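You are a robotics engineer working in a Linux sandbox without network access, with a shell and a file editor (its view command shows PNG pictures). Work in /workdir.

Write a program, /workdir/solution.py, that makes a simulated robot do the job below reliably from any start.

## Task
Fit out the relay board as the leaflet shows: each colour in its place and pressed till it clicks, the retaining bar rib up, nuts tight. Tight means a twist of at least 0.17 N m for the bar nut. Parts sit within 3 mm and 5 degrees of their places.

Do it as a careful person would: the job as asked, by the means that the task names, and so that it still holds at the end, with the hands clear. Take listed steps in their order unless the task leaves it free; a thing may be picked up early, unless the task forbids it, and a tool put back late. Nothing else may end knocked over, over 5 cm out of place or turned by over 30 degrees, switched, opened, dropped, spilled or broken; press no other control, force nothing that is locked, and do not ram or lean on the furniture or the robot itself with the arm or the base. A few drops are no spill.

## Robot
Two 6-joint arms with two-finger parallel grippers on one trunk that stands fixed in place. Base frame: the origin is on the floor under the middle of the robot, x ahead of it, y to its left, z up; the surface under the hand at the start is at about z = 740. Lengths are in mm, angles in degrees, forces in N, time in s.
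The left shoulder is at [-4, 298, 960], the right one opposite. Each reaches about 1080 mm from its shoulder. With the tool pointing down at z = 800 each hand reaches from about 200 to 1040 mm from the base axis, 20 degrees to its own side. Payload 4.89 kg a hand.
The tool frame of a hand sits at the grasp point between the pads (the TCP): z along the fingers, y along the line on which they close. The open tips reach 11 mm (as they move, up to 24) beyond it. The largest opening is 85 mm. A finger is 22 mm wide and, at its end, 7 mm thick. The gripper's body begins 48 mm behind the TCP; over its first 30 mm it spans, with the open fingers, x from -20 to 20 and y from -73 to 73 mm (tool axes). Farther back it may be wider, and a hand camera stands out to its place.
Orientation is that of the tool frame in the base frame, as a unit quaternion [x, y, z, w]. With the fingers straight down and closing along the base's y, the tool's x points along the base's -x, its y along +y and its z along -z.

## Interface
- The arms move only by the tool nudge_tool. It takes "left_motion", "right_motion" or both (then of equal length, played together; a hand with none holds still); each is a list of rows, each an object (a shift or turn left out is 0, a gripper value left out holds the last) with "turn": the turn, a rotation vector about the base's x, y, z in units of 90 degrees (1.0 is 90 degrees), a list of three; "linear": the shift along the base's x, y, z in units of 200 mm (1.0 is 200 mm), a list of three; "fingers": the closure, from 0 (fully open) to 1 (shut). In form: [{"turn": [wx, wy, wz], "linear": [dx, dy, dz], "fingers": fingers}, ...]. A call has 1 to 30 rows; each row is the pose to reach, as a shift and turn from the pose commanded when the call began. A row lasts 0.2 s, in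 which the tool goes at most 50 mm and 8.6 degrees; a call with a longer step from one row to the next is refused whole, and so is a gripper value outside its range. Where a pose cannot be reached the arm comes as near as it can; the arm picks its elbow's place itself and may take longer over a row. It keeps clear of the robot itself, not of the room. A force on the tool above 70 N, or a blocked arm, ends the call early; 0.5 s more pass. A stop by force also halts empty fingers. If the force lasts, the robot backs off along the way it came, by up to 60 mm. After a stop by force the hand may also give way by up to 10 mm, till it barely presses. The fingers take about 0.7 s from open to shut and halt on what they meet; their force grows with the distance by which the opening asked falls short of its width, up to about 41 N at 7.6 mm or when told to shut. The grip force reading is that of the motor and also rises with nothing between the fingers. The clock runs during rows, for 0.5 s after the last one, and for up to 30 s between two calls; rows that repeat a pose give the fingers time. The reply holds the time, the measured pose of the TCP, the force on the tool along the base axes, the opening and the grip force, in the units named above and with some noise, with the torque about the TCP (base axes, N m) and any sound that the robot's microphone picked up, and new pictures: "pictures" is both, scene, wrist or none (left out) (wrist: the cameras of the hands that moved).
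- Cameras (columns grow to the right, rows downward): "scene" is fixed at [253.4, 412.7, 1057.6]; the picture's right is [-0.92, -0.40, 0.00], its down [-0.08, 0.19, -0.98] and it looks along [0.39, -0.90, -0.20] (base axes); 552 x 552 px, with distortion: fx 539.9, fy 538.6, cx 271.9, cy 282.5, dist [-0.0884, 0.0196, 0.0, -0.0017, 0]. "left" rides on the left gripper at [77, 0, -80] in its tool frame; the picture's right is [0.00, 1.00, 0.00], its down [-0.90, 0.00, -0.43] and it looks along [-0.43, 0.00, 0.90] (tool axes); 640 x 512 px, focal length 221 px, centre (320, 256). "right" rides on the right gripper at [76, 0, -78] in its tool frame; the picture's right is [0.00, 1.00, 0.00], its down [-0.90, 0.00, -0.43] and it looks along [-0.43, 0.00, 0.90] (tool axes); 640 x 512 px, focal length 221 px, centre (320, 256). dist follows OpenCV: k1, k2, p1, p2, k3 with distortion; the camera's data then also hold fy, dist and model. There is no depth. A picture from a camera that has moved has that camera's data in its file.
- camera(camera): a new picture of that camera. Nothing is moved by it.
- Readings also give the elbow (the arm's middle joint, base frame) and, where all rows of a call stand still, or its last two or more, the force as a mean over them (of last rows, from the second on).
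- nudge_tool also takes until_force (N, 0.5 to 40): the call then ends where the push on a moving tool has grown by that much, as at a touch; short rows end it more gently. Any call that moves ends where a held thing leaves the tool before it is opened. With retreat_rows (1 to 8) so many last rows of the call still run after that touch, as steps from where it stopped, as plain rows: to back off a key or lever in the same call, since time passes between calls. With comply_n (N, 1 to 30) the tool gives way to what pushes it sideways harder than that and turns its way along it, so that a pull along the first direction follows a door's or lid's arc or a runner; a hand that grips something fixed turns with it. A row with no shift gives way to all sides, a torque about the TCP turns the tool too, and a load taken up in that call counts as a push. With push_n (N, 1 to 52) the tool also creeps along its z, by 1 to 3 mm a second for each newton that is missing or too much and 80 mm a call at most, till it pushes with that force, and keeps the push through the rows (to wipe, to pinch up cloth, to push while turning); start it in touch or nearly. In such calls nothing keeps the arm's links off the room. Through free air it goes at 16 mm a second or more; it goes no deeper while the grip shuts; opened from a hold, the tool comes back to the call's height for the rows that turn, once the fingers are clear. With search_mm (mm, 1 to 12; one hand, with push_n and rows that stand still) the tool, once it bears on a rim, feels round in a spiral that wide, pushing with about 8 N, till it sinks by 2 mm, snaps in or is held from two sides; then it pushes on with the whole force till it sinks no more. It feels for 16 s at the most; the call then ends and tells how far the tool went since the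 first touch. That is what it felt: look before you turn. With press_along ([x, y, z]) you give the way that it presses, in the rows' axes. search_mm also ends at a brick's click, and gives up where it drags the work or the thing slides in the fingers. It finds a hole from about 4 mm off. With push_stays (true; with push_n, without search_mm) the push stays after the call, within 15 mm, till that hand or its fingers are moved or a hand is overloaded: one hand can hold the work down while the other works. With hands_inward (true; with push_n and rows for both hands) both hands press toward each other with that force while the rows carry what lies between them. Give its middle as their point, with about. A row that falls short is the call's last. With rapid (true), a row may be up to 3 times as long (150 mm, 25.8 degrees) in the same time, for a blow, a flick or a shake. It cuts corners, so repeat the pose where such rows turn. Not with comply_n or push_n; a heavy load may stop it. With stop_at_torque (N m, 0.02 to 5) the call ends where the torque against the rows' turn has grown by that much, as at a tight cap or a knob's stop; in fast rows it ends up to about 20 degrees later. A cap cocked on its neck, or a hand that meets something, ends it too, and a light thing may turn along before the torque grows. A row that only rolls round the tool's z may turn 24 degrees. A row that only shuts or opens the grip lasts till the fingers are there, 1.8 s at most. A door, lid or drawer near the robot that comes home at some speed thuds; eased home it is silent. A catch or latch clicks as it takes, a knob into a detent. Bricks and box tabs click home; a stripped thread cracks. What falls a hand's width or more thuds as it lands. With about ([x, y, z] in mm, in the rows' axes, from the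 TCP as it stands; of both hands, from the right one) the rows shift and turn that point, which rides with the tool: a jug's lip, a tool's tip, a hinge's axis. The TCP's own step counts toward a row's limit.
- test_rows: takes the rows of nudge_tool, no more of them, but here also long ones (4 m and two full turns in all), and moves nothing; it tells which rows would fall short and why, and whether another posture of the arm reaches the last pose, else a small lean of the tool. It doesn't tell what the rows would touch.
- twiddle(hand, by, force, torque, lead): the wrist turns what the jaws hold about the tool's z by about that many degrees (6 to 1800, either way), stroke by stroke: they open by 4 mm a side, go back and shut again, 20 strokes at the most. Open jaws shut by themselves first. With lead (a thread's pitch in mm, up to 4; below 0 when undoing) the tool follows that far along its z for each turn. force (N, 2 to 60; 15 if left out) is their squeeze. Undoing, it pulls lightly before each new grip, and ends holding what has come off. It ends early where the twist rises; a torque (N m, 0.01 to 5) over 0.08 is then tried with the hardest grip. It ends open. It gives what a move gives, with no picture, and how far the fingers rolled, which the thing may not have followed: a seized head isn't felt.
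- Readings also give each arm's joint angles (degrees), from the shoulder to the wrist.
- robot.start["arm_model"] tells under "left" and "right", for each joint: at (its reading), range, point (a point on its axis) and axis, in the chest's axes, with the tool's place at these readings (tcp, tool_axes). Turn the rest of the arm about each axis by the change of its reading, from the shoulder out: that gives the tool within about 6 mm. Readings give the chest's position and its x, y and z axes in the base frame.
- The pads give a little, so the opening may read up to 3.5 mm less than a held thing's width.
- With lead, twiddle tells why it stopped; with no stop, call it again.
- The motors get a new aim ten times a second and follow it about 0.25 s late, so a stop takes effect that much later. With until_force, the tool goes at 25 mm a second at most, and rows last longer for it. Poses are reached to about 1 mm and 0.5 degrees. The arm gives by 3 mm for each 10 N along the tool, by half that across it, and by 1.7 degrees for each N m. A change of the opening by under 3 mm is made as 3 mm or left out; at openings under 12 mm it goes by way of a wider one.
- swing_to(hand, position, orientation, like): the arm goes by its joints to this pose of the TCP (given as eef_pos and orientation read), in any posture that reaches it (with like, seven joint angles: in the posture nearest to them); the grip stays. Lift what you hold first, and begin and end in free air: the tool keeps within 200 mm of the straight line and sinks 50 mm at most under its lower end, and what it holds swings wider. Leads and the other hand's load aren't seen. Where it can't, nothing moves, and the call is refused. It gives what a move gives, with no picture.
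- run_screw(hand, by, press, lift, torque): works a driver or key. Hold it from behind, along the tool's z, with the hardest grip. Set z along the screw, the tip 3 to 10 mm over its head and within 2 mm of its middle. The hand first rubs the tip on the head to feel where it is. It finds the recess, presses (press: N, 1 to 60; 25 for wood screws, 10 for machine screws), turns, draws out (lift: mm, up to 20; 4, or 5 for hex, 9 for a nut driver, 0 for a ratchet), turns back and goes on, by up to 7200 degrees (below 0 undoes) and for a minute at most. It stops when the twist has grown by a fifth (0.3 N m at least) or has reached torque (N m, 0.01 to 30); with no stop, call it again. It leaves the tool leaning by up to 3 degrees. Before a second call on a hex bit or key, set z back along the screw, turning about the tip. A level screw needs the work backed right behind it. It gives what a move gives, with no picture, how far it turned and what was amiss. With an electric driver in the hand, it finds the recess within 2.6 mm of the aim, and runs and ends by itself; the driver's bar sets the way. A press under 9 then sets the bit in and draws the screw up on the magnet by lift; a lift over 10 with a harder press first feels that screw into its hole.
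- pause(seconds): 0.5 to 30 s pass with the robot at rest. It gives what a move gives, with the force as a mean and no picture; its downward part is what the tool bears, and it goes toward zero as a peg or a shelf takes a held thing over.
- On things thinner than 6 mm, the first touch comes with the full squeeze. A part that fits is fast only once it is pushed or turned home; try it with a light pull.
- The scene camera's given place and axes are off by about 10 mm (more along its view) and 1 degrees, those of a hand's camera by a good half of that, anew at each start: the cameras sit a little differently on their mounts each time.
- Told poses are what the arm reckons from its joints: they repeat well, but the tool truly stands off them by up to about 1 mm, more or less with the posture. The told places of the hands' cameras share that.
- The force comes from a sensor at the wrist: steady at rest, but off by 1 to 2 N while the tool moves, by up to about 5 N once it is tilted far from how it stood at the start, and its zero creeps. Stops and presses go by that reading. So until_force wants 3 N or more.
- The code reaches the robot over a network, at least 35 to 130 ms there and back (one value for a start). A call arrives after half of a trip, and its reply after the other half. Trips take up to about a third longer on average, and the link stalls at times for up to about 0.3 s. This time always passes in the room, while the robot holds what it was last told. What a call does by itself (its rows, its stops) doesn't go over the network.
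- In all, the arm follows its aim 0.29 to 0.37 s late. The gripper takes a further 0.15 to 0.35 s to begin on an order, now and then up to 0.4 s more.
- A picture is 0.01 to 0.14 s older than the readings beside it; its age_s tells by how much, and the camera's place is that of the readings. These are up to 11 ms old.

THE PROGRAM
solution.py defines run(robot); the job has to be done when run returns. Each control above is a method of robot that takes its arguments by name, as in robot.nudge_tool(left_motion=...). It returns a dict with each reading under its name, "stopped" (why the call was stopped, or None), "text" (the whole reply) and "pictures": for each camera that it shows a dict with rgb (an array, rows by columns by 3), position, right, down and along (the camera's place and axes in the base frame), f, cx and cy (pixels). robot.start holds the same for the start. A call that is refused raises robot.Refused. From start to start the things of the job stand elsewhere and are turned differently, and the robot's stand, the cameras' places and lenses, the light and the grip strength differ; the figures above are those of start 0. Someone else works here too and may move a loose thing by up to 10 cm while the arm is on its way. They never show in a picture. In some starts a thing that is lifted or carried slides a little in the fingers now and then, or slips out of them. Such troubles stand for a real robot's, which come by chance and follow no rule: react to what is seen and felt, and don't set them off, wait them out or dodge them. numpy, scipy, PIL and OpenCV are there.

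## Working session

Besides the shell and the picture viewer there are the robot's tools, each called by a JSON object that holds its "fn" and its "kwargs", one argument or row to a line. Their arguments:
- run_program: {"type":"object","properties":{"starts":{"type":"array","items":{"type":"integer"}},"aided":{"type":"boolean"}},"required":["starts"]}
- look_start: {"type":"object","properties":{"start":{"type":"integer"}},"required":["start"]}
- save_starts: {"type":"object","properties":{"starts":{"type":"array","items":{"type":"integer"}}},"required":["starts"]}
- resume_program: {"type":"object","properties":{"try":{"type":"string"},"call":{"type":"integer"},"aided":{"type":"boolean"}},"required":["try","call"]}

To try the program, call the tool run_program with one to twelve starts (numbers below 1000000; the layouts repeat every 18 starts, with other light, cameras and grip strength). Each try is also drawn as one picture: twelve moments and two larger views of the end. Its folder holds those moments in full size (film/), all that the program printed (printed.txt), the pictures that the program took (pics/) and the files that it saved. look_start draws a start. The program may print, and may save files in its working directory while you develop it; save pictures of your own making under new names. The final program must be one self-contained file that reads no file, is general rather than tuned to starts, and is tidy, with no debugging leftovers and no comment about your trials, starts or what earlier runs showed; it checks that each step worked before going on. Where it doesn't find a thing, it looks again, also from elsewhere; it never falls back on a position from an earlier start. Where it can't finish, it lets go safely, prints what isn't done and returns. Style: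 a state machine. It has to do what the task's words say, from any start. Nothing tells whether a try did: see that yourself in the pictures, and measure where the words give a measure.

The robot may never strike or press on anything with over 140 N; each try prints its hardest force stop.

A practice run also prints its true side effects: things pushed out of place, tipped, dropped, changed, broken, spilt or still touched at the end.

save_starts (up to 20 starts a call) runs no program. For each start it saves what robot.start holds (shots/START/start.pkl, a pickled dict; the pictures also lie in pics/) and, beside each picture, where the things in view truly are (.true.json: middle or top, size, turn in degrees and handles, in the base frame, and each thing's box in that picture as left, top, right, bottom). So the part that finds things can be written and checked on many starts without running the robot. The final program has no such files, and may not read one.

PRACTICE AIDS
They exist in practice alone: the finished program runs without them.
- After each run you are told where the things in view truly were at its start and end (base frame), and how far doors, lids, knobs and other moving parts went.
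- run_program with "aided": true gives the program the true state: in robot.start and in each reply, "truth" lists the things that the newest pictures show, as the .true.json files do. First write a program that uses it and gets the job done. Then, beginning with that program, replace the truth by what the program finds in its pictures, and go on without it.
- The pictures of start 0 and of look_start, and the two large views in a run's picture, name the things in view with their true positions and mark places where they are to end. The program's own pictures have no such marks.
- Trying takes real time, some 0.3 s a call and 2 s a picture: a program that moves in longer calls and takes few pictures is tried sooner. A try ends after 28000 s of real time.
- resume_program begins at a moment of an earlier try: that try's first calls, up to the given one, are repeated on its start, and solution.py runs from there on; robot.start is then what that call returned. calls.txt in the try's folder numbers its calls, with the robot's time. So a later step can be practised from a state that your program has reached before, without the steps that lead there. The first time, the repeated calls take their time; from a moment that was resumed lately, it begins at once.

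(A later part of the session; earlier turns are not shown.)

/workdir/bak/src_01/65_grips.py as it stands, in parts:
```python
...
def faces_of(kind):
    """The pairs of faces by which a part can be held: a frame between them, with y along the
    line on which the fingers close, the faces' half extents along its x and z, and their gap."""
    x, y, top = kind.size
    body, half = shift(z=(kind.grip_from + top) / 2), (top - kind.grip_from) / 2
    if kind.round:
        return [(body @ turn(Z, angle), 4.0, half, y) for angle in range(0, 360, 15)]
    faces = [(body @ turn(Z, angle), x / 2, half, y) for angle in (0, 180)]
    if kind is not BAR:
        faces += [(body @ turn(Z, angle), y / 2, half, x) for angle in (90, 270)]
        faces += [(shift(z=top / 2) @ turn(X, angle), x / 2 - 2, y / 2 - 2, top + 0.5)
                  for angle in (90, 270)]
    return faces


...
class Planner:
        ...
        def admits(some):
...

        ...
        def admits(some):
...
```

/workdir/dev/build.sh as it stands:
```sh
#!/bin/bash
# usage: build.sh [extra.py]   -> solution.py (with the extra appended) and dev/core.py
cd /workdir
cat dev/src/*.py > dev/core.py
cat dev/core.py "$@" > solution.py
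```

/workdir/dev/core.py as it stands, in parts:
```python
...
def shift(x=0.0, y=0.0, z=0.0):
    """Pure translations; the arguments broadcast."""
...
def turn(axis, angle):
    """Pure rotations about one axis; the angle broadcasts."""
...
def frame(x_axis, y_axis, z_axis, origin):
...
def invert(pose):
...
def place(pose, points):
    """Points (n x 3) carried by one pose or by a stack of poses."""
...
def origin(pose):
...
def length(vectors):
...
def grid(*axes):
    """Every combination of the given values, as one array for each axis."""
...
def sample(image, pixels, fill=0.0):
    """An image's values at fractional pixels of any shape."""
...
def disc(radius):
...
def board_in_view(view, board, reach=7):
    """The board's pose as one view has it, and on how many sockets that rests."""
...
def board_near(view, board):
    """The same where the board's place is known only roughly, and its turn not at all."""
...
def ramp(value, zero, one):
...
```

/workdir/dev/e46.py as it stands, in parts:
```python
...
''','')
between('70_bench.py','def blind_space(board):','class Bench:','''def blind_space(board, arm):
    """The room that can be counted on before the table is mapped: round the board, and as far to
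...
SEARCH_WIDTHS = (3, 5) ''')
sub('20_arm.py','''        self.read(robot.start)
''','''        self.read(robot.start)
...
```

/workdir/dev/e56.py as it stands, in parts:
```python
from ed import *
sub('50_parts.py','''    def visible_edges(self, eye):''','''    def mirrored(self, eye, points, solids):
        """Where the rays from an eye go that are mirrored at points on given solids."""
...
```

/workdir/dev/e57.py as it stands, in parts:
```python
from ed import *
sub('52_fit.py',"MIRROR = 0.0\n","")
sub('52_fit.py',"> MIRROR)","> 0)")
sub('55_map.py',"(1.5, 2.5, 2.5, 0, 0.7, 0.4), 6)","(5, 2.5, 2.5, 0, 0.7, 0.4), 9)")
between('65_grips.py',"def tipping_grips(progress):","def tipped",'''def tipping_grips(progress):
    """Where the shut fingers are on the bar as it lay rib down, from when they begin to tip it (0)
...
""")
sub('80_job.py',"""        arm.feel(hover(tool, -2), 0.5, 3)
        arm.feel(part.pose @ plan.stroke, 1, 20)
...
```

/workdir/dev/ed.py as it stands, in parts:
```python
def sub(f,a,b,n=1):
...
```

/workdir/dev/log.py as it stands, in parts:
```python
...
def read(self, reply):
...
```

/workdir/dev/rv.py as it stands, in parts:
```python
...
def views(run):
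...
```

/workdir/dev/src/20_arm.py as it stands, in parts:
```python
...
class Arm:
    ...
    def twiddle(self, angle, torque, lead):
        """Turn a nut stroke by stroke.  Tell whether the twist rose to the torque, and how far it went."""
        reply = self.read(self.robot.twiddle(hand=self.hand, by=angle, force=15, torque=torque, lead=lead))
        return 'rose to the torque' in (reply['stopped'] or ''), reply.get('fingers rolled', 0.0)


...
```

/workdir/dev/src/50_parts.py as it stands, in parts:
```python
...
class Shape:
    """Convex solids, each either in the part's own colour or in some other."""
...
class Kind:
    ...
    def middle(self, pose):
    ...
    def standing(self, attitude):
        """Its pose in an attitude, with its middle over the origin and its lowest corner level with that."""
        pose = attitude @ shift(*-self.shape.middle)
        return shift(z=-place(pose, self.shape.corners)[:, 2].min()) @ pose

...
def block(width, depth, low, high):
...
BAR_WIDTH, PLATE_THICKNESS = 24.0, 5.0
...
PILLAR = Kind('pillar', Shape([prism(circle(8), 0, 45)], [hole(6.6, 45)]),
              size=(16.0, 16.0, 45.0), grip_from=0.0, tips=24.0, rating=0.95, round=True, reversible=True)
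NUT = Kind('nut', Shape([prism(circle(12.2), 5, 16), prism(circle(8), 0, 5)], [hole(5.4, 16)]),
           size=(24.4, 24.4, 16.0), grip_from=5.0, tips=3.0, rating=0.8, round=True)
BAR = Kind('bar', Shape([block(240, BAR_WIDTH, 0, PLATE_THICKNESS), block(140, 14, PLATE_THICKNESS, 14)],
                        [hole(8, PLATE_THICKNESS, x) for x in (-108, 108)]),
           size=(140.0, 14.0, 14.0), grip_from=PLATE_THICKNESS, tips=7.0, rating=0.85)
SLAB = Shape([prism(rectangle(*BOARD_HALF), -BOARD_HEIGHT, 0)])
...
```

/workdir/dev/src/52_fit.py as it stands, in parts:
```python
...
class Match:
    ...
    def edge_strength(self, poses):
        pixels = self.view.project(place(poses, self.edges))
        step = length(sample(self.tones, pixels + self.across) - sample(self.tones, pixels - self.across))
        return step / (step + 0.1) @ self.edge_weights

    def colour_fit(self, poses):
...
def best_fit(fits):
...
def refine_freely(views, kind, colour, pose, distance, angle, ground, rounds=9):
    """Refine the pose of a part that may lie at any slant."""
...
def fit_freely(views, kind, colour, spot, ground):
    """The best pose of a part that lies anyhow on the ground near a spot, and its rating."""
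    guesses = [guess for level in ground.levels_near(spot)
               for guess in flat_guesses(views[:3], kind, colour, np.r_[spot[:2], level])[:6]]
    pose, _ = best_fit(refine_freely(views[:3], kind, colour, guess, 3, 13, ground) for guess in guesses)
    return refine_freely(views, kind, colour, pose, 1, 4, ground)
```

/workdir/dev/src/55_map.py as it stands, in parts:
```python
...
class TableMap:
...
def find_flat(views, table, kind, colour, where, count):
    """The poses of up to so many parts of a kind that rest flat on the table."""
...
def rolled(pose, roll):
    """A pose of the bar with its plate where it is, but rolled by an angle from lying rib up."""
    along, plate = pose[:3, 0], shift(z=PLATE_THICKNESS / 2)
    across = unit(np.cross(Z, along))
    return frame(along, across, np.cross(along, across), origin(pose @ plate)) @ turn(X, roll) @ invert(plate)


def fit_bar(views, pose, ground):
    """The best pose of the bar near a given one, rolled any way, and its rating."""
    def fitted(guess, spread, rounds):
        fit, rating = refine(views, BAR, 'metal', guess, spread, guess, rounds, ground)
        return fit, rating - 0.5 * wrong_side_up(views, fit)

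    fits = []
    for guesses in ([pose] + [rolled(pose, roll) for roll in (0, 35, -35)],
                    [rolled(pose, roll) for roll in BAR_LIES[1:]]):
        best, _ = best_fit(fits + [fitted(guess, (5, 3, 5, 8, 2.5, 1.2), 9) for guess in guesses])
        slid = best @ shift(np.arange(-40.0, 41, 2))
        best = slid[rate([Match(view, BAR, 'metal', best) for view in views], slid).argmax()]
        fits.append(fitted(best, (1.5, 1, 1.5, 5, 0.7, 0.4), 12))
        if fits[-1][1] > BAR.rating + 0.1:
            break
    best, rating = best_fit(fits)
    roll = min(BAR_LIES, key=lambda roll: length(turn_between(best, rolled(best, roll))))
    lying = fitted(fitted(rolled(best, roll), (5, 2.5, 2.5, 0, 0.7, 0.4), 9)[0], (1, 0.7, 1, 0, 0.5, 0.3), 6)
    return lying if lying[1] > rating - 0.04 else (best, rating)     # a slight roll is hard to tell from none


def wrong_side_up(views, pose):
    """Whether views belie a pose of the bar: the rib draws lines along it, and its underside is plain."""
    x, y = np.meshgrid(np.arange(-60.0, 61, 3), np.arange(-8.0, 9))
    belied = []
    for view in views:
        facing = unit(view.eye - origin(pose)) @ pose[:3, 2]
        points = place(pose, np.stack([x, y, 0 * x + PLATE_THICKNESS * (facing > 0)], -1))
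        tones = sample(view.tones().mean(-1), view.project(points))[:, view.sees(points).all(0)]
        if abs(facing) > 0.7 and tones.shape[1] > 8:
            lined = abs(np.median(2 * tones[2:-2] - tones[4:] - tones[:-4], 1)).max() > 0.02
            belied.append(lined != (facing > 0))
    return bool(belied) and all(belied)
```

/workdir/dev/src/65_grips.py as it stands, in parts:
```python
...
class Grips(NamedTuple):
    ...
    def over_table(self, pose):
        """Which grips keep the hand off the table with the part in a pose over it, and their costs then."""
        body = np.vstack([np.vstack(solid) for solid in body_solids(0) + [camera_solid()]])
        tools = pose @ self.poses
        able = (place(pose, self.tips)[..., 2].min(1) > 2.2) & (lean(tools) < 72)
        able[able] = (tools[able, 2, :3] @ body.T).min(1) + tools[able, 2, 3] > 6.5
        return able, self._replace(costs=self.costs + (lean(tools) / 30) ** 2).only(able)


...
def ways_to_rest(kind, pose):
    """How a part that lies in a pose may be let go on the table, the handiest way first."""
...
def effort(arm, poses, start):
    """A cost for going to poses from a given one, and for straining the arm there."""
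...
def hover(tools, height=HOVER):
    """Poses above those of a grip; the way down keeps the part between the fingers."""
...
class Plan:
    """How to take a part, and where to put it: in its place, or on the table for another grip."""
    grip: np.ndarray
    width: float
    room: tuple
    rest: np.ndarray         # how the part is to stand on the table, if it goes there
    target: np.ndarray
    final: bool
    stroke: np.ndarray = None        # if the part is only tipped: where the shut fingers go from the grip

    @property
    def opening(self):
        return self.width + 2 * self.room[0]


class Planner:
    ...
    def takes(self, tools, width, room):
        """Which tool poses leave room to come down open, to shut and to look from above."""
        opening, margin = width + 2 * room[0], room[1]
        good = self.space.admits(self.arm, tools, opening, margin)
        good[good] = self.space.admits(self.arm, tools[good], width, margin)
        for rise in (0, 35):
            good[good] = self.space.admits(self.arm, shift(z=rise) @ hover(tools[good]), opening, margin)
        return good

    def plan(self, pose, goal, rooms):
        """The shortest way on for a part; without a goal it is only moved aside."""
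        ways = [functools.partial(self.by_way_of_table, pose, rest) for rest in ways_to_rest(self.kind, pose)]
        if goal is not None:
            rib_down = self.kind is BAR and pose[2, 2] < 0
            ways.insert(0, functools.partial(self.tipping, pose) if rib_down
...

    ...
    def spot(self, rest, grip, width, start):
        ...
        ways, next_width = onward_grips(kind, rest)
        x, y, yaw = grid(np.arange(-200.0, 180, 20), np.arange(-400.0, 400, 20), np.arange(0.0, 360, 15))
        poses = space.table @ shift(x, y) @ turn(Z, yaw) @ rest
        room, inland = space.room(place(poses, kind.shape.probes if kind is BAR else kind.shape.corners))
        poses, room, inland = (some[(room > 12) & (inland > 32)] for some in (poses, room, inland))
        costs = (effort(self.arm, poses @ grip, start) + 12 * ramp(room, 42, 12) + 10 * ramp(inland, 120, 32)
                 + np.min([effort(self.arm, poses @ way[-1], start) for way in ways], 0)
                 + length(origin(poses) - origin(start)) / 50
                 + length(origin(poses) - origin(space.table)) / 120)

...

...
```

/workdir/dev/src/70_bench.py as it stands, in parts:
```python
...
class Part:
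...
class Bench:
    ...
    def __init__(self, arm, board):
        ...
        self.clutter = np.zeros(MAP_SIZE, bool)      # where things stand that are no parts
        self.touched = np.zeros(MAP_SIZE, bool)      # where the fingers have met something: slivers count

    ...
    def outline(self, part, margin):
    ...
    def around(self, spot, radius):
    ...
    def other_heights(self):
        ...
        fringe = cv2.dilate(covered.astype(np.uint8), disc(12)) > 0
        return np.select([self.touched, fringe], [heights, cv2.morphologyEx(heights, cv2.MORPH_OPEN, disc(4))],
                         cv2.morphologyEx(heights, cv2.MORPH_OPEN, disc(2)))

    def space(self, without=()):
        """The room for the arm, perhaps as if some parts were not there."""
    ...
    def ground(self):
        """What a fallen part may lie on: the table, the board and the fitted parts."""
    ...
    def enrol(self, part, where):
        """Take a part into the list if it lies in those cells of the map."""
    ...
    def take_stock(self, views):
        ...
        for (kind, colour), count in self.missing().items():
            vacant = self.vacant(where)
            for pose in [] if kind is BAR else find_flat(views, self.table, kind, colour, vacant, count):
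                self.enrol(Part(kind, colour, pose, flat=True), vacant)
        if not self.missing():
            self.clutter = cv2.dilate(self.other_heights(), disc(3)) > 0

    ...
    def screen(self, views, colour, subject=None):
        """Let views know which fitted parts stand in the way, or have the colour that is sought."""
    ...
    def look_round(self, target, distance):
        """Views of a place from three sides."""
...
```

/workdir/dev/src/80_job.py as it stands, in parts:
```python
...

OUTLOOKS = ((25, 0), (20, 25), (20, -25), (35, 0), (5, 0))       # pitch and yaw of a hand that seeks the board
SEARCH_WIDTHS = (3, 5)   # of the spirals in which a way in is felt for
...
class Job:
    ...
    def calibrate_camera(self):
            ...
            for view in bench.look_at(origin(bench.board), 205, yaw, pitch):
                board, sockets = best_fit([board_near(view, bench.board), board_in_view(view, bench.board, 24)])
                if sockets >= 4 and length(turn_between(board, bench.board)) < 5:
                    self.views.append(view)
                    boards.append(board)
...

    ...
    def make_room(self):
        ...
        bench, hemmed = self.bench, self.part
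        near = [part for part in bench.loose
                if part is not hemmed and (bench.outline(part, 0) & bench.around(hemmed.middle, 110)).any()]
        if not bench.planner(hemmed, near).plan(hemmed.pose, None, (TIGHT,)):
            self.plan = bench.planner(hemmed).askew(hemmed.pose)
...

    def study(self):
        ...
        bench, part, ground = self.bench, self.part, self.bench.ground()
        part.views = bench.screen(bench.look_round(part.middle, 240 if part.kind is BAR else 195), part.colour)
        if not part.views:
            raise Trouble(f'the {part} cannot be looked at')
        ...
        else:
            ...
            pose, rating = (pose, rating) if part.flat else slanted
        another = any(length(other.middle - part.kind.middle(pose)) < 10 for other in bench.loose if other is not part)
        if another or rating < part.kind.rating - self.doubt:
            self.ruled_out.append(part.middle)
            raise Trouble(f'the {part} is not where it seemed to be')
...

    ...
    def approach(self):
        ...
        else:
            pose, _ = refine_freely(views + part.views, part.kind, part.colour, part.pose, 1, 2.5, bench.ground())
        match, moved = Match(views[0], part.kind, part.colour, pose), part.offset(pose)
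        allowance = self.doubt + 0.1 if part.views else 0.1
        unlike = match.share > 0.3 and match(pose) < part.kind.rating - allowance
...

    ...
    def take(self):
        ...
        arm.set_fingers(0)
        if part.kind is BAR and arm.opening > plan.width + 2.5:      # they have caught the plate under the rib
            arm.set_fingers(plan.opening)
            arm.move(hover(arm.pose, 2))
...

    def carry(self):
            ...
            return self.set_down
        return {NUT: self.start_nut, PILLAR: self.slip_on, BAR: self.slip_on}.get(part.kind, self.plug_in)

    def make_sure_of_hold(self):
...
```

```bash
cd /workdir/dev && cat ed.py && cat > e58.py <<'EOF'
from ed import *
sub('20_arm.py','''        """Turn a nut stroke by stroke.  Tell whether the twist rose to the torque, and how far it went."""
        reply = self.read(self.robot.twiddle(hand=self.hand, by=angle, force=15, torque=torque, lead=lead))
''','''        """Turn a nut stroke by stroke.  Tell whether the twist rose to the torque, and the angle."""
        reply = self.robot.twiddle(hand=self.hand, by=angle, force=15, torque=torque, lead=lead)
        self.read(reply)
''')
sub('50_parts.py','''"""Its pose in an attitude, with its middle over the origin and its lowest corner level with that."""''',
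 '''"""Its pose in an attitude on a level face, with its middle over the origin."""''')
sub('50_parts.py','''grip_from=0.0, tips=24.0, rating=0.95, round=True, reversible=True)''','''grip_from=0.0, tips=24.0, rating=0.95,
              round=True, reversible=True)''')
sub('50_parts.py','''BAR = Kind('bar', Shape([block(240, BAR_WIDTH, 0, PLATE_THICKNESS), block(140, 14, PLATE_THICKNESS, 14)],
''','''BAR = Kind('bar', Shape([block(240, BAR_WIDTH, 0, PLATE_THICKNESS),
                         block(140, 14, PLATE_THICKNESS, 14)],
''')
sub('52_fit.py','''        step = length(sample(self.tones, pixels + self.across) - sample(self.tones, pixels - self.across))
''','''        step = length(sample(self.tones, pixels + self.across)
                      - sample(self.tones, pixels - self.across))
''')
sub('52_fit.py','''    pose, _ = best_fit(refine_freely(views[:3], kind, colour, guess, 3, 13, ground) for guess in guesses)
''','''    pose, _ = best_fit(refine_freely(views[:3], kind, colour, guess, 3, 13, ground)
                       for guess in guesses)
''')
sub('55_map.py','''    return frame(along, across, np.cross(along, across), origin(pose @ plate)) @ turn(X, roll) @ invert(plate)
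''','''    rib_up = frame(along, across, np.cross(along, across), origin(pose @ plate))
    return rib_up @ turn(X, roll) @ invert(plate)
''')
sub('55_map.py','''    lying = fitted(fitted(rolled(best, roll), (5, 2.5, 2.5, 0, 0.7, 0.4), 9)[0], (1, 0.7, 1, 0, 0.5, 0.3), 6)
    return lying if lying[1] > rating - 0.04 else (best, rating)     # a slight roll is hard to tell from none
''','''    roughly, _ = fitted(rolled(best, roll), (5, 2.5, 2.5, 0, 0.7, 0.4), 9)
    lying = fitted(roughly, (1, 0.7, 1, 0, 0.5, 0.3), 6)
    return lying if lying[1] > rating - 0.04 else (best, rating)     # a slight roll looks like none
''')
sub('55_map.py','''"""Whether views belie a pose of the bar: the rib draws lines along it, and its underside is plain."""''',
 '''"""Whether views belie a pose of the bar: the rib draws lines along it; its underside is plain."""''')
sub('65_grips.py','''"""Which grips keep the hand off the table with the part in a pose over it, and their costs then."""''',
 '''"""Which grips keep the hand off the table with the part in a pose, and their costs then."""''')
sub('65_grips.py','''    stroke: np.ndarray = None        # if the part is only tipped: where the shut fingers go from the grip''',
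 '''    stroke: np.ndarray = None        # the way of the shut fingers, if the part is only tipped''')
sub('65_grips.py','''            good[good] = self.space.admits(self.arm, shift(z=rise) @ hover(tools[good]), opening, margin)
''','''            above = shift(z=rise) @ hover(tools[good])
            good[good] = self.space.admits(self.arm, above, opening, margin)
''')
sub('65_grips.py','''        ways = [functools.partial(self.by_way_of_table, pose, rest) for rest in ways_to_rest(self.kind, pose)]
''','''        ways = [functools.partial(self.by_way_of_table, pose, rest)
                for rest in ways_to_rest(self.kind, pose)]
''')
sub('65_grips.py','''        x, y, yaw = grid(np.arange(-200.0, 180, 20), np.arange(-400.0, 400, 20), np.arange(0.0, 360, 15))
''','''        x, y, yaw = grid(np.arange(-200, 180, 20), np.arange(-400, 400, 20), np.arange(0, 360, 15))
''')
sub('65_grips.py','''        room, inland = space.room(place(poses, kind.shape.probes if kind is BAR else kind.shape.corners))
''','''        outline = kind.shape.probes if kind is BAR else kind.shape.corners
        room, inland = space.room(place(poses, outline))
''')
sub('65_grips.py','''        costs = (effort(self.arm, poses @ grip, start) + 12 * ramp(room, 42, 12) + 10 * ramp(inland, 120, 32)
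                 + np.min([effort(self.arm, poses @ way[-1], start) for way in ways], 0)
''','''        costs = (effort(self.arm, poses @ grip, start)
                 + np.min([effort(self.arm, poses @ way[-1], start) for way in ways], 0)
                 + 12 * ramp(room, 42, 12) + 10 * ramp(inland, 120, 32)
''')
sub('70_bench.py','''# where the fingers have met something: slivers count''','''# where the fingers have met something''')
sub('70_bench.py','''        return np.select([self.touched, fringe], [heights, cv2.morphologyEx(heights, cv2.MORPH_OPEN, disc(4))],
                         cv2.morphologyEx(heights, cv2.MORPH_OPEN, disc(2)))
''','''        coarse, fine = (cv2.morphologyEx(heights, cv2.MORPH_OPEN, disc(radius)) for radius in (4, 2))
        return np.select([self.touched, fringe], [heights, coarse], fine)
''')
sub('70_bench.py','''            vacant = self.vacant(where)
            for pose in [] if kind is BAR else find_flat(views, self.table, kind, colour, vacant, count):
                self.enrol(Part(kind, colour, pose, flat=True), vacant)
''','''            if kind is not BAR:
                vacant = self.vacant(where)
                for pose in find_flat(views, self.table, kind, colour, vacant, count):
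                    self.enrol(Part(kind, colour, pose, flat=True), vacant)
''')
sub('80_job.py','''OUTLOOKS = ((25, 0), (20, 25), (20, -25), (35, 0), (5, 0))       # pitch and yaw of a hand that seeks the board''',
 '''OUTLOOKS = ((25, 0), (20, 25), (20, -25), (35, 0), (5, 0))   # pitch and yaw from which to seek the board''')
sub('80_job.py','''                board, sockets = best_fit([board_near(view, bench.board), board_in_view(view, bench.board, 24)])
''','''                board, sockets = best_fit([board_near(view, bench.board),
                                           board_in_view(view, bench.board, 24)])
''')
sub('80_job.py','''        near = [part for part in bench.loose
                if part is not hemmed and (bench.outline(part, 0) & bench.around(hemmed.middle, 110)).any()]
''','''        zone = bench.around(hemmed.middle, 110)
        near = [part for part in bench.loose
                if part is not hemmed and (bench.outline(part, 0) & zone).any()]
''')
sub('80_job.py','''        part.views = bench.screen(bench.look_round(part.middle, 240 if part.kind is BAR else 195), part.colour)
''','''        distance = 240 if part.kind is BAR else 195
        part.views = bench.screen(bench.look_round(part.middle, distance), part.colour)
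''')
sub('80_job.py','''        another = any(length(other.middle - part.kind.middle(pose)) < 10 for other in bench.loose if other is not part)
''','''        another = any(length(other.middle - part.kind.middle(pose)) < 10
                      for other in bench.loose if other is not part)
''')
sub('80_job.py','''            pose, _ = refine_freely(views + part.views, part.kind, part.colour, part.pose, 1, 2.5, bench.ground())
''','''            pose, _ = refine_freely(views + part.views, part.kind, part.colour, part.pose, 1, 2.5,
                                    bench.ground())
''')
sub('80_job.py','''        if part.kind is BAR and arm.opening > plan.width + 2.5:      # they have caught the plate under the rib
''','''        if part.kind is BAR and arm.opening > plan.width + 2.5:      # they have caught its plate
''')
sub('80_job.py','''        return {NUT: self.start_nut, PILLAR: self.slip_on, BAR: self.slip_on}.get(part.kind, self.plug_in)
''','''        fittings = {NUT: self.start_nut, PILLAR: self.slip_on, BAR: self.slip_on}
        return fittings.get(part.kind, self.plug_in)
''')
EOF
./py e58.py 2>&1 | tail; cd ..; awk 'length>104 {print FILENAME": "FNR": "length": "$0}' dev/src/*.py; dev/build.sh; dev/py dev/t49.py 9 | tail -9; cat dev/log.py
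```

```text
def sub(f,a,b,n=1):
    p='/workdir/dev/src/'+f; s=open(p).read(); assert s.count(a)==n,(f,a,s.count(a)); open(p,'w').write(s.replace(a,b))
def between(f,a,b,new):
    """replace from start of a up to (not including) b"""
    p='/workdir/dev/src/'+f; s=open(p).read(); assert s.count(a)==1,(f,a,s.count(a)); i=s.index(a); j=s.index(b,i+1) if b else len(s)
    open(p,'w').write(s[:i]+new+s[j:])
dev/src/80_job.py: 5: 105: OUTLOOKS = ((25, 0), (20, 25), (20, -25), (35, 0), (5, 0))   # pitch and yaw from which to seek the board
0.0 (8.0, 3.0) None
0.0 (5.0, 2.0) (np.float64(14.0), array([0., 1., 0.]), array([ 0.34,  0.  , -0.94]), array([-39. ,   0. ,  34.2]), np.float64(43.0), np.float64(20.0))
0.0 (3.0, 1.0) (np.float64(14.0), array([0., 1., 0.]), array([ 0.42,  0.  , -0.91]), array([-7.5,  0. , 32.8]), np.float64(45.0), np.float64(25.0))
55.0 (8.0, 3.0) None
55.0 (5.0, 2.0) None
55.0 (3.0, 1.0) None
180.0 (8.0, 3.0) None
180.0 (5.0, 2.0) None
180.0 (3.0, 1.0) None


# ---- development logging
import pickle, time, traceback
np.set_printoptions(precision=1, suppress=True, linewidth=200)
LOG = open('log.txt', 'w')
SHOTS = []
CLOCK = [0.0]
STATE, JOB, TRUTH = [''], [None], {}
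def log(*a):
    print(f'{CLOCK[0]:7.1f}', *a, file=LOG, flush=True)
_read = Arm.read
def read(self, reply):
    r = _read(self, reply)
    CLOCK[0] = reply.get('clock', 0)
    extra = [l[:200] for l in reply.get('text', '').split('\n') if l and not l.startswith(('left', 'right', 'chest', 'clock', 'pictures', 'truth'))]
    if reply is not self.robot.start: Arm.calls = getattr(Arm, 'calls', 0) + 1
    extra = [l for l in extra if not l.startswith(('hardest', 'stops so'))]
    if 'strokes' in reply: extra.append(repr(reply.get('fingers rolled')))
    job = JOB[0]
    where = origin(self.pose)
    if job and job.plan and STATE[0] not in ('take', 'approach', 'map_table'):
        where = f'{STATE[0]} off {(origin(job.held_pose) - origin(job.plan.target))} turn {length(turn_between(job.held_pose, job.plan.target)):.1f}'
    if extra and reply is not self.robot.start: log('      .', where, 'op', self.opening, extra)
    return r
Arm.read = read
_view = Arm.view
def view(self):
    v = _view(self)
    ok, jpg = cv2.imencode('.png', np.asarray(self.reply['pictures'][self.hand]['rgb'])[..., ::-1])
    pic = {k: w for k, w in self.reply['pictures'][self.hand].items() if k != 'rgb'}
    v.number = len(SHOTS); SHOTS.append(0)
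    job = JOB[0]; b = job and job.bench
    TRUTH['now'] = self.reply.get('truth') or []
    with open('views.pkl', 'ab') as f:
        pickle.dump(dict(n=v.number, png=jpg, picture=pic, tool=v.tool, opening=v.opening, mount=self.mount, state=STATE[0], clock=CLOCK[0], truth=self.reply.get('truth'),
            part=job and job.part and (job.part.kind.name, job.part.colour, job.part.pose), plan=job and job.plan and dict(vars(job.plan)),
            parts=b and [(p.kind.name, p.colour, p.pose, p.flat, p.fitted, p is b.held) for p in b.parts], step=job and job.todo and (job.step.kind.name, job.step.colour),
            board=b and b.board, white=b and b.palette and b.palette.white), f)
    return v
Arm.view = view
def true_err(kind, colour, pose):
    key = {'bar': 'retaining', 'nut': 'bar nut', 'pillar': 'pillar'}.get(kind.name, f'{colour} {kind.name}')
    ts = [t for t in TRUTH.get('now', []) if key in t['name'] and 'centre' in t]
    if not ts or pose is None: return ''
    mid = kind.middle(pose); t = min(ts, key=lambda t: length(mid - t['centre']))
    return f"err {mid - t['centre']}"
def true_tilt(part):
    ts = [t for t in TRUTH.get('now', []) if 'centre' in t]
    t = ts and min(ts, key=lambda t: length(part.middle - t['centre']))
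    return f"TILT {part} {t['tilt']} {t['foot_top_z']}" if t else ''
_refine = refine
def refine(views, kind, colour, pose, spread, axes=np.eye(4), *a, **k):
    p, r = _refine(views, kind, colour, pose, spread, axes, *a, **k)
    if STATE[0] in ('approach', 'carry', 'check'):
        log(f'   refine {STATE[0]} {kind.name} v{views[0].number} {r:.2f} shift', (kind.middle(p) - kind.middle(pose)) @ axes[:3, :3], 'turn', turn_between(pose, p) @ axes[:3, :3], true_err(kind, colour, p))
    return p, r
def spy(name):
    fn = globals()[name]
    def f(*a):
        p, r = fn(*a)
        if STATE[0] in ('search', 'study'):
            kind, colour = (BAR, 'metal') if 'bar' in name else (a[2], a[3]) if 'stray' in name else (a[1], a[2])
            if p is not None and not (STATE[0] == 'search' and name.startswith('fit')): log(f'   {name} {colour} {kind.name} v{a[0][0].number} {r:.2f} at', place(invert(JOB[0].bench.table), kind.middle(p)[None])[0], f'z-row {p[2, :3].round(2).tolist()}', true_err(kind, colour, p))
        return p, r
    globals()[name] = f
for _n in ('find_stray', 'find_bar', 'fit_bar', 'fit_flat', 'fit_freely'): spy(_n)
def wrap_state(name):
    fn = getattr(Job, name)
    @functools.wraps(fn)
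    def state(self, *a):
        JOB[0] = self; STATE[0] = name; t0 = time.process_time()
        try:
            nxt = fn(self, *a)
        except Exception as e:
            log(name, 'RAISED', repr(e)[:100], 'call', getattr(Arm, 'calls', 0))
            if not isinstance(e, (Trouble, self.robot.Refused)): log(traceback.format_exc())
            if name == 'make_room' and self.bench.map:
                b = self.bench
                pickle.dump(dict(map=vars(b.map), board=b.board, hand=self.arm.hand, mount=self.arm.mount, pose=self.arm.pose, clutter=b.clutter, parts=[(p.kind.name, p.colour, p.pose, p.flat, p.fitted, p is self.part) for p in b.parts]), open('stuck.pkl', 'wb'))
            raise
        info = ''
        if name in ('choose', 'make_room', 'put_aside') and self.plan and self.part and nxt in (self.approach, self.carry):
            p = self.plan; T = invert(self.bench.table)
            info = f'{self.part} at {place(T, self.part.middle[None])[0].round()} up {self.part.pose[2,2]:.1f} w{p.width:.0f} gap{p.room[0]:.0f} lean {lean(self.part.pose @ p.grip):.0f}>{lean(p.target @ p.grip):.0f} ' + ('FINAL' if p.final else 'TIP' if p.stroke is not None else f'to {origin(T @ p.target)[:2].round()} up {p.target[2,2]:.0f}')
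        elif name == 'map_table':
            info = f'board {origin(self.bench.board)} {heading(self.bench.board):.2f} mount {origin(self.arm.mount)} parts {len(self.bench.parts)}'
        elif name == 'study': info = f'flat {self.part.flat}'
        elif name == 'check': info = true_tilt(self.part)
        elif name == 'set_down': info = f'flat {self.part.flat}'
        elif self.arm: info = f'{origin(self.arm.pose)} op {self.arm.opening}'
        log(name, info, f'[{time.process_time() - t0:.1f}s #{getattr(Arm, "calls", 0)}]')
        return nxt
    setattr(Job, name, state)
for _n, _f in list(vars(Job).items()):
    if callable(_f) and _f.__doc__ and _n not in ('feel_table', 'run', 'let_go', 'adopt', 'above_target', 'lower_to_entry'): wrap_state(_n)
_print = print
def print(*a, **k):
    if 'file' in k: return _print(*a, **k)
    log('PRINT', *a)
    if str(a[0]).startswith('not done') and not TRUTH.get('said'): _print(f'{CLOCK[0]:.0f}', str(' '.join(map(str, a)))[:90]); TRUTH['said'] = 1
```

```bash
cd /workdir && sed -i 's/   # pitch and yaw from which to seek the board/   # pitch and yaw to seek the board with/' dev/src/80_job.py && cat dev/barflip.py dev/bl.sh && dev/build.sh dev/log.py dev/barflip.py
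```

```text
# ---- development: tumble the bar on purpose, again and again
RNG = np.random.default_rng(int(abs(time.time() * 1000)) % 100000)
_init = Job.__init__
def init(self, robot):
    _init(self, robot)
    self.todo = self.todo[13:14]
Job.__init__ = init
_carry = Job.carry
def carry(self):
    bench, arm, part, plan = self.bench, self.arm, self.part, self.plan
    if plan.final:
        self.setbacks = self.states = self.vain_searches = 0
        if CLOCK[0] > 1350:
            self.todo = []
            return self.put_aside
        load = place(invert(plan.grip), part.kind.shape.surface)
        space = bench.space()
        spots = []
        for x, y, yaw in ((-77, 0, 90), (0, 130, 0), (0, -130, 0), (77, 0, 90)):
            out = unit(np.array([x, y, 0.0]))
            land = place(bench.board @ shift(*np.array([x, y, 0]) + out * 35) @ turn(Z, yaw), rectangle(100, 15)[None].repeat(1, 0)[0])
            room = space.room(skin(land, land + Z, 8)[None])[0][0]
            for k in (0, 180):
                spots.append((room + RNG.uniform(0, 8), bench.board @ shift(*np.array([x, y, RNG.uniform(70, 110)]) + out * RNG.uniform(5, 9)) @ turn(Z, yaw + k) @ plan.grip))
        for _, goal in sorted(spots, key=lambda s: -s[0]):
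            if space.admits(arm, goal[None], 14, 3, load)[0] and route(arm, space, arm.pose, goal, [14], load) is not None:
                bench.go(goal, load=load, look=False)
                arm.set_fingers(30)
                log('DROP', part, 'at', place(invert(bench.table), origin(arm.pose)[None])[0])
                raise Trouble('dropped on purpose')
        self.todo = []
        return self.put_aside
    return _carry(self)
carry.__name__ = 'carry'
Job.carry = carry
SETBACKS = 6
_study = Job.study
def study(self):
    nxt = _study(self)
    log('   ', true_tilt(self.part), 'fit roll', np.degrees(np.arctan2(self.part.pose[2, 1], self.part.pose[2, 2])).round())
    return nxt
study.__name__ = 'study'
Job.study = study
for d in "$@"; do echo == $d; awk '/map_table/{f=1} f' runs/$d/log.txt | awk '
/fit_bar/{v=$5; r=$6; sub(/.*err/,"err"); e=($0~/^err/)?$0:""; next}
/fit roll/{t=($2=="TILT")?$5:"?"; printf "%s %s true %s fit %s r%s %s\n",$1,v,t,$NF,r,e; next}
/choose metal|make_room [a-z]* [a-z]* at|put_aside/{sub(/^ *[0-9.]* /,"      "); sub(/\[[0-9.]*s #/,"#"); print; next}
/PRINT/{sub(/^ *[0-9.]* PRINT/,"      !"); print}' | tr -s ' ' | grep -v -e "true 0 fit -*0.0 " -e "up 1.0 w14 gap8 lean 0>0 FINAL" | uniq -c | sed 's/^ *1 //' ; done
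```

```bash
cd /workdir && dev/build.sh dev/log.py && wc -l solution.py
```

```text
2467 solution.py
```

{"fn": "run_program", "kwargs": {
  "starts": [288,290,292,294,297,298,300,301],
  "aided": true
}}

```text
start 288: the program ran to its end; ended at 1662 s after 440 calls; force stops 0; side effects: none; picture: runs/037_start288/film.png
truly, at the start (base frame, mm): retaining bar middle [535.0, -360.0, 761.0], turned -90.0 degrees; pillar middle [488.0, -441.0, 762.0], turned -31.0 degrees; pillar middle [787.0, -343.0, 762.0], turned -14.0 degrees; orange relay middle [567.0, -181.0, 750.0], turned 43.0 degrees; blue relay middle [612.0, -106.0, 750.0], turned -140.0 degrees; blue relay middle [829.0, -233.0, 750.0], turned 47.0 degrees; orange relay middle [485.0, -123.0, 750.0], turned -95.0 degrees; red fuse plug middle [480.0, -373.0, 746.0], turned -13.0 degrees; yellow fuse plug middle [819.0, -399.0, 746.0], turned -30.0 degrees; brown fuse plug middle [739.0, -171.0, 746.0], turned -100.0 degrees; green terminal block middle [608.0, -706.0, 748.0], turned -91.0 degrees; green terminal block middle [634.0, -553.0, 748.0], turned -139.0 degrees; grey terminal block middle [714.0, -521.0, 748.0], turned 95.0 degrees; green terminal block middle [665.0, -604.0, 748.0], turned 54.0 degrees; bar nut middle [787.0, -538.0, 748.0], turned -151.0 degrees; bar nut middle [828.0, -488.0, 748.0], turned -149.0 degrees
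truly, at the end (base frame, mm): retaining bar middle [721.0, -360.0, 806.0], turned -90.0 degrees; pillar middle [722.0, -468.0, 776.0], turned -2.0 degrees; pillar middle [722.0, -252.0, 776.0], turned 64.0 degrees; orange relay middle [722.0, -288.0, 774.0], turned -90.0 degrees; blue relay middle [722.0, -384.0, 774.0], turned -90.0 degrees; blue relay middle [722.0, -336.0, 774.0], turned -90.0 degrees; orange relay middle [722.0, -432.0, 774.0], turned 90.0 degrees; red fuse plug middle [675.0, -305.0, 767.0], turned -90.0 degrees; yellow fuse plug middle [675.0, -360.0, 767.0], turned -90.0 degrees; brown fuse plug middle [675.0, -415.0, 767.0], turned -90.0 degrees; green terminal block middle [632.0, -438.0, 766.0], turned -90.0 degrees; green terminal block middle [632.0, -282.0, 766.0], turned -90.0 degrees; grey terminal block middle [632.0, -386.0, 766.0], turned -90.0 degrees; green terminal block middle [632.0, -334.0, 766.0], turned -90.0 degrees; bar nut middle [722.0, -468.0, 812.0], turned 179.0 degrees; bar nut middle [722.0, -252.0, 812.0], turned -100.0 degrees

start 290: the program ran to its end; ended at 2048 s after 562 calls; force stops 0; side effects: none; picture: runs/037_start290/film.png
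truly, at the start (base frame, mm): retaining bar middle [704.0, 194.0, 761.0], turned -45.0 degrees; pillar middle [1029.0, 190.0, 762.0], turned 47.0 degrees; pillar middle [1019.0, 272.0, 762.0], turned -21.0 degrees; orange relay middle [921.0, 355.0, 750.0], turned 135.0 degrees; blue relay middle [848.0, 421.0, 750.0], turned 84.0 degrees; blue relay middle [540.0, 332.0, 750.0], turned -160.0 degrees; orange relay middle [641.0, 168.0, 750.0], turned 84.0 degrees; red fuse plug middle [691.0, 480.0, 746.0], turned 122.0 degrees; yellow fuse plug middle [623.0, 373.0, 746.0], turned -3.0 degrees; brown fuse plug middle [637.0, 615.0, 746.0], turned -177.0 degrees; green terminal block middle [664.0, 416.0, 748.0], turned -2.0 degrees; green terminal block middle [781.0, 51.0, 748.0], turned 86.0 degrees; grey terminal block middle [880.0, 148.0, 748.0], turned 95.0 degrees; green terminal block middle [1054.0, 227.0, 748.0], turned -60.0 degrees; bar nut middle [996.0, 109.0, 748.0], turned 64.0 degrees; bar nut middle [739.0, 94.0, 748.0], turned 51.0 degrees
truly, at the end (base frame, mm): retaining bar middle [836.0, 327.0, 806.0], turned -45.0 degrees; pillar middle [913.0, 250.0, 776.0], turned 66.0 degrees; pillar middle [759.0, 403.0, 776.0], turned 83.0 degrees; orange relay middle [785.0, 378.0, 774.0], turned -45.0 degrees; blue relay middle [853.0, 310.0, 774.0], turned 135.0 degrees; blue relay middle [819.0, 344.0, 774.0], turned -45.0 degrees; orange relay middle [887.0, 276.0, 774.0], turned 135.0 degrees; red fuse plug middle [764.0, 332.0, 767.0], turned -45.0 degrees; yellow fuse plug middle [803.0, 293.0, 767.0], turned 135.0 degrees; brown fuse plug middle [842.0, 255.0, 767.0], turned -45.0 degrees; green terminal block middle [717.0, 318.0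, 766.0], turned -45.0 degrees; green terminal block middle [754.0, 281.0, 766.0], turned -45.0 degrees; grey terminal block middle [791.0, 245.0, 766.0], turned 135.0 degrees; green terminal block middle [827.0, 208.0, 766.0], turned -45.0 degrees; bar nut middle [912.0, 250.0, 812.0], turned 44.0 degrees; bar nut middle [759.0, 403.0, 812.0], turned 96.0 degrees

start 292: the program ran to its end; ended at 1678 s after 450 calls; force stops 0; side effects: none; picture: runs/037_start292/film.png
truly, at the start (base frame, mm): retaining bar middle [485.0, -310.0, 761.0], turned -90.0 degrees; pillar middle [431.0, -321.0, 762.0], turned -95.0 degrees; pillar middle [529.0, -494.0, 762.0], turned -88.0 degrees; orange relay middle [527.0, -394.0, 750.0], turned -168.0 degrees; blue relay middle [761.0, -174.0, 750.0], turned -92.0 degrees; blue relay middle [747.0, -107.0, 750.0], turned 19.0 degrees; orange relay middle [490.0, -83.0, 750.0], turned 43.0 degrees; red fuse plug middle [428.0, -510.0, 746.0], turned 106.0 degrees; yellow fuse plug middle [502.0, 9.0, 746.0], turned -14.0 degrees; brown fuse plug middle [512.0, -144.0, 746.0], turned -131.0 degrees; green terminal block middle [414.0, -281.0, 748.0], turned 18.0 degrees; green terminal block middle [696.0, -563.0, 748.0], turned -120.0 degrees; grey terminal block middle [775.0, -337.0, 748.0], turned 70.0 degrees; green terminal block middle [572.0, -640.0, 748.0], turned -109.0 degrees; bar nut middle [574.0, -536.0, 748.0], turned -94.0 degrees; bar nut middle [620.0, -625.0, 748.0], turned 35.0 degrees
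truly, at the end (base frame, mm): retaining bar middle [671.0, -311.0, 806.0], turned -90.0 degrees; pillar middle [672.0, -201.0, 776.0], turned -5.0 degrees; pillar middle [672.0, -418.0, 776.0], turned -70.0 degrees; orange relay middle [672.0, -382.0, 774.0], turned -90.0 degrees; blue relay middle [672.0, -286.0, 774.0], turned -90.0 degrees; blue relay middle [672.0, -334.0, 774.0], turned -90.0 degrees; orange relay middle [672.0, -238.0, 774.0], turned -90.0 degrees; red fuse plug middle [625.0, -255.0, 767.0], turned -90.0 degrees; yellow fuse plug middle [625.0, -310.0, 767.0], turned -90.0 degrees; brown fuse plug middle [625.0, -365.0, 767.0], turned -90.0 degrees; green terminal block middle [582.0, -232.0, 766.0], turned -90.0 degrees; green terminal block middle [582.0, -284.0, 766.0], turned -90.0 degrees; grey terminal block middle [582.0, -336.0, 766.0], turned -90.0 degrees; green terminal block middle [582.0, -388.0, 766.0], turned -90.0 degrees; bar nut middle [672.0, -202.0, 812.0], turned -13.0 degrees; bar nut middle [672.0, -418.0, 812.0], turned 19.0 degrees

start 294: the program ran to its end; ended at 1672 s after 517 calls; force stops 0; side effects: none; picture: runs/037_start294/film.png
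truly, at the start (base frame, mm): retaining bar middle [513.0, -391.0, 753.0], turned -92.0 degrees; pillar middle [818.0, -235.0, 762.0], turned 48.0 degrees; pillar middle [727.0, -538.0, 762.0], turned 154.0 degrees; orange relay middle [504.0, -155.0, 750.0], turned -81.0 degrees; blue relay middle [786.0, -368.0, 750.0], turned -27.0 degrees; blue relay middle [551.0, -66.0, 750.0], turned 28.0 degrees; orange relay middle [745.0, -143.0, 750.0], turned -164.0 degrees; red fuse plug middle [659.0, -137.0, 746.0], turned 28.0 degrees; yellow fuse plug middle [742.0, -38.0, 746.0], turned 129.0 degrees; brown fuse plug middle [562.0, -136.0, 746.0], turned -54.0 degrees; green terminal block middle [790.0, -431.0, 748.0], turned -45.0 degrees; green terminal block middle [647.0, -612.0, 748.0], turned 170.0 degrees; grey terminal block middle [719.0, -579.0, 748.0], turned -84.0 degrees; green terminal block middle [580.0, -490.0, 748.0], turned 138.0 degrees; bar nut middle [821.0, -186.0, 748.0], turned -164.0 degrees; bar nut middle [583.0, -387.0, 748.0], turned -107.0 degrees
truly, at the end (base frame, mm): retaining bar middle [514.0, -391.0, 754.0], turned -97.0 degrees; pillar middle [721.0, -202.0, 776.0], turned 121.0 degrees; pillar middle [722.0, -418.0, 776.0], turned -176.0 degrees; orange relay middle [722.0, -382.0, 774.0], turned -90.0 degrees; blue relay middle [722.0, -286.0, 774.0], turned 90.0 degrees; blue relay middle [722.0, -334.0, 774.0], turned -90.0 degrees; orange relay middle [722.0, -238.0, 774.0], turned -90.0 degrees; red fuse plug middle [675.0, -255.0, 767.0], turned 90.0 degrees; yellow fuse plug middle [675.0, -310.0, 767.0], turned -90.0 degrees; brown fuse plug middle [675.0, -365.0, 767.0], turned -90.0 degrees; green terminal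 block middle [632.0, -232.0, 766.0], turned -90.0 degrees; green terminal block middle [632.0, -388.0, 766.0], turned -89.0 degrees; grey terminal block middle [632.0, -336.0, 766.0], turned -90.0 degrees; green terminal block middle [632.0, -284.0, 766.0], turned -90.0 degrees; bar nut middle [821.0, -186.0, 748.0], turned -164.0 degrees; bar nut middle [583.0, -387.0, 748.0], turned -107.0 degrees
1672 not done: metal bar on the pillars

start 297: the program ran to its end; ended at 1867 s after 493 calls; force stops 0; side effects: none; picture: runs/037_start297/film.png
truly, at the start (base frame, mm): retaining bar middle [598.0, -454.0, 753.0], turned -2.0 degrees; pillar middle [791.0, -601.0, 762.0], turned -160.0 degrees; pillar middle [763.0, -285.0, 762.0], turned 17.0 degrees; orange relay middle [855.0, -18.0, 750.0], turned 4.0 degrees; blue relay middle [670.0, -9.0, 750.0], turned 28.0 degrees; blue relay middle [703.0, -81.0, 750.0], turned 158.0 degrees; orange relay middle [528.0, -297.0, 750.0], turned -115.0 degrees; red fuse plug middle [575.0, -71.0, 746.0], turned -128.0 degrees; yellow fuse plug middle [576.0, 12.0, 746.0], turned 115.0 degrees; brown fuse plug middle [509.0, -8.0, 746.0], turned 72.0 degrees; green terminal block middle [638.0, -538.0, 748.0], turned -96.0 degrees; green terminal block middle [547.0, -687.0, 748.0], turned 70.0 degrees; grey terminal block middle [484.0, -116.0, 748.0], turned -36.0 degrees; green terminal block middle [474.0, -546.0, 748.0], turned -55.0 degrees; bar nut middle [747.0, -513.0, 748.0], turned 160.0 degrees; bar nut middle [757.0, -558.0, 748.0], turned 93.0 degrees
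truly, at the end (base frame, mm): retaining bar middle [672.0, -310.0, 806.0], turned 90.0 degrees; pillar middle [672.0, -419.0, 776.0], turned -146.0 degrees; pillar middle [672.0, -202.0, 776.0], turned 92.0 degrees; orange relay middle [672.0, -238.0, 774.0], turned -90.0 degrees; blue relay middle [672.0, -334.0, 774.0], turned -90.0 degrees; blue relay middle [672.0, -286.0, 774.0], turned -90.0 degrees; orange relay middle [672.0, -382.0, 774.0], turned 90.0 degrees; red fuse plug middle [625.0, -255.0, 767.0], turned -90.0 degrees; yellow fuse plug middle [625.0, -310.0, 767.0], turned -90.0 degrees; brown fuse plug middle [625.0, -365.0, 767.0], turned -90.0 degrees; green terminal block middle [582.0, -232.0, 766.0], turned -90.0 degrees; green terminal block middle [582.0, -388.0, 766.0], turned -90.0 degrees; grey terminal block middle [582.0, -336.0, 766.0], turned -90.0 degrees; green terminal block middle [582.0, -284.0, 766.0], turned -90.0 degrees; bar nut middle [672.0, -202.0, 812.0], turned -130.0 degrees; bar nut middle [672.0, -418.0, 812.0], turned 48.0 degrees

start 298: the program ran to its end; ended at 1997 s after 524 calls; force stops 0; side effects: none; picture: runs/037_start298/film.png
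truly, at the start (base frame, mm): retaining bar middle [585.0, -360.0, 761.0], turned -90.0 degrees; pillar middle [621.0, -249.0, 762.0], turned -108.0 degrees; pillar middle [757.0, -571.0, 762.0], turned -134.0 degrees; orange relay middle [905.0, -15.0, 750.0], turned -17.0 degrees; blue relay middle [662.0, -175.0, 750.0], turned 36.0 degrees; blue relay middle [776.0, -129.0, 750.0], turned -30.0 degrees; orange relay middle [833.0, -67.0, 750.0], turned -75.0 degrees; red fuse plug middle [852.0, -476.0, 746.0], turned -175.0 degrees; yellow fuse plug middle [550.0, -187.0, 746.0], turned 177.0 degrees; brown fuse plug middle [622.0, -115.0, 746.0], turned -56.0 degrees; green terminal block middle [613.0, -594.0, 748.0], turned -87.0 degrees; green terminal block middle [840.0, -575.0, 748.0], turned 69.0 degrees; grey terminal block middle [529.0, -397.0, 748.0], turned -76.0 degrees; green terminal block middle [539.0, -575.0, 748.0], turned 104.0 degrees; bar nut middle [894.0, -623.0, 748.0], turned -121.0 degrees; bar nut middle [605.0, -526.0, 748.0], turned -119.0 degrees
truly, at the end (base frame, mm): retaining bar middle [772.0, -360.0, 806.0], turned -90.0 degrees; pillar middle [772.0, -252.0, 776.0], turned -113.0 degrees; pillar middle [772.0, -468.0, 776.0], turned -109.0 degrees; orange relay middle [772.0, -432.0, 774.0], turned 90.0 degrees; blue relay middle [772.0, -336.0, 774.0], turned 90.0 degrees; blue relay middle [772.0, -384.0, 774.0], turned -90.0 degrees; orange relay middle [772.0, -288.0, 774.0], turned -90.0 degrees; red fuse plug middle [725.0, -305.0, 767.0], turned -90.0 degrees; yellow fuse plug middle [725.0, -360.0, 767.0], turned -90.0 degrees; brown fuse plug middle [725.0, -415.0, 767.0], turned -90.0 degrees; green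 terminal block middle [682.0, -282.0, 766.0], turned 90.0 degrees; green terminal block middle [682.0, -334.0, 766.0], turned 90.0 degrees; grey terminal block middle [682.0, -386.0, 766.0], turned -90.0 degrees; green terminal block middle [682.0, -438.0, 766.0], turned -90.0 degrees; bar nut middle [772.0, -468.0, 812.0], turned -161.0 degrees; bar nut middle [772.0, -252.0, 812.0], turned -54.0 degrees

start 300: the program ran to its end; ended at 1705 s after 466 calls; force stops 0; side effects: none; picture: runs/037_start300/film.png
truly, at the start (base frame, mm): retaining bar middle [485.0, -310.0, 761.0], turned -90.0 degrees; pillar middle [618.0, -607.0, 762.0], turned 156.0 degrees; pillar middle [732.0, -367.0, 762.0], turned 68.0 degrees; orange relay middle [732.0, -311.0, 750.0], turned -61.0 degrees; blue relay middle [519.0, -74.0, 750.0], turned 91.0 degrees; blue relay middle [438.0, -87.0, 750.0], turned 86.0 degrees; orange relay middle [703.0, -83.0, 750.0], turned 168.0 degrees; red fuse plug middle [612.0, -98.0, 746.0], turned 78.0 degrees; yellow fuse plug middle [434.0, -273.0, 746.0], turned -158.0 degrees; brown fuse plug middle [512.0, 7.0, 746.0], turned -165.0 degrees; green terminal block middle [564.0, -490.0, 748.0], turned -123.0 degrees; green terminal block middle [806.0, -465.0, 748.0], turned -80.0 degrees; grey terminal block middle [433.0, -227.0, 748.0], turned -88.0 degrees; green terminal block middle [502.0, -587.0, 748.0], turned 179.0 degrees; bar nut middle [554.0, -157.0, 748.0], turned -78.0 degrees; bar nut middle [656.0, -498.0, 748.0], turned -123.0 degrees
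truly, at the end (base frame, mm): retaining bar middle [672.0, -309.0, 806.0], turned -90.0 degrees; pillar middle [672.0, -418.0, 776.0], turned -158.0 degrees; pillar middle [672.0, -202.0, 776.0], turned 158.0 degrees; orange relay middle [672.0, -382.0, 774.0], turned 90.0 degrees; blue relay middle [672.0, -286.0, 774.0], turned -90.0 degrees; blue relay middle [672.0, -334.0, 774.0], turned -90.0 degrees; orange relay middle [672.0, -238.0, 774.0], turned -90.0 degrees; red fuse plug middle [625.0, -255.0, 767.0], turned -90.0 degrees; yellow fuse plug middle [625.0, -310.0, 767.0], turned -90.0 degrees; brown fuse plug middle [625.0, -365.0, 767.0], turned -90.0 degrees; green terminal block middle [582.0, -232.0, 766.0], turned -90.0 degrees; green terminal block middle [582.0, -284.0, 766.0], turned -90.0 degrees; grey terminal block middle [582.0, -336.0, 766.0], turned -90.0 degrees; green terminal block middle [582.0, -388.0, 766.0], turned -90.0 degrees; bar nut middle [672.0, -202.0, 812.0], turned -31.0 degrees; bar nut middle [672.0, -418.0, 812.0], turned -166.0 degrees

start 301: the program ran to its end; ended at 1922 s after 511 calls; force stops 0; side effects: none; picture: runs/037_start301/film.png
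truly, at the start (base frame, mm): retaining bar middle [585.0, -310.0, 761.0], turned -90.0 degrees; pillar middle [525.0, -371.0, 762.0], turned 88.0 degrees; pillar middle [701.0, -560.0, 762.0], turned -176.0 degrees; orange relay middle [771.0, -143.0, 750.0], turned 163.0 degrees; blue relay middle [611.0, -49.0, 750.0], turned 64.0 degrees; blue relay middle [611.0, -127.0, 750.0], turned 119.0 degrees; orange relay middle [525.0, -155.0, 750.0], turned -152.0 degrees; red fuse plug middle [570.0, -477.0, 746.0], turned 158.0 degrees; yellow fuse plug middle [790.0, -80.0, 746.0], turned 13.0 degrees; brown fuse plug middle [722.0, -19.0, 746.0], turned 65.0 degrees; green terminal block middle [646.0, -543.0, 748.0], turned 62.0 degrees; green terminal block middle [624.0, -481.0, 748.0], turned 23.0 degrees; grey terminal block middle [873.0, -237.0, 748.0], turned 11.0 degrees; green terminal block middle [637.0, -202.0, 748.0], turned 78.0 degrees; bar nut middle [590.0, -532.0, 748.0], turned -23.0 degrees; bar nut middle [635.0, -396.0, 748.0], turned -17.0 degrees
truly, at the end (base frame, mm): retaining bar middle [772.0, -310.0, 806.0], turned -90.0 degrees; pillar middle [772.0, -202.0, 776.0], turned 178.0 degrees; pillar middle [772.0, -418.0, 776.0], turned -146.0 degrees; orange relay middle [772.0, -238.0, 774.0], turned 90.0 degrees; blue relay middle [772.0, -334.0, 774.0], turned -90.0 degrees; blue relay middle [772.0, -286.0, 774.0], turned -90.0 degrees; orange relay middle [772.0, -382.0, 774.0], turned 90.0 degrees; red fuse plug middle [725.0, -255.0, 767.0], turned 90.0 degrees; yellow fuse plug middle [725.0, -310.0, 767.0], turned -90.0 degrees; brown fuse plug middle [725.0, -365.0, 767.0], turned -90.0 degrees; green terminal block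 middle [682.0, -388.0, 766.0], turned -91.0 degrees; green terminal block middle [682.0, -284.0, 766.0], turned -90.0 degrees; grey terminal block middle [682.0, -336.0, 766.0], turned -90.0 degrees; green terminal block middle [682.0, -232.0, 766.0], turned -90.0 degrees; bar nut middle [772.0, -418.0, 812.0], turned -54.0 degrees; bar nut middle [772.0, -202.0, 812.0], turned -53.0 degrees
```

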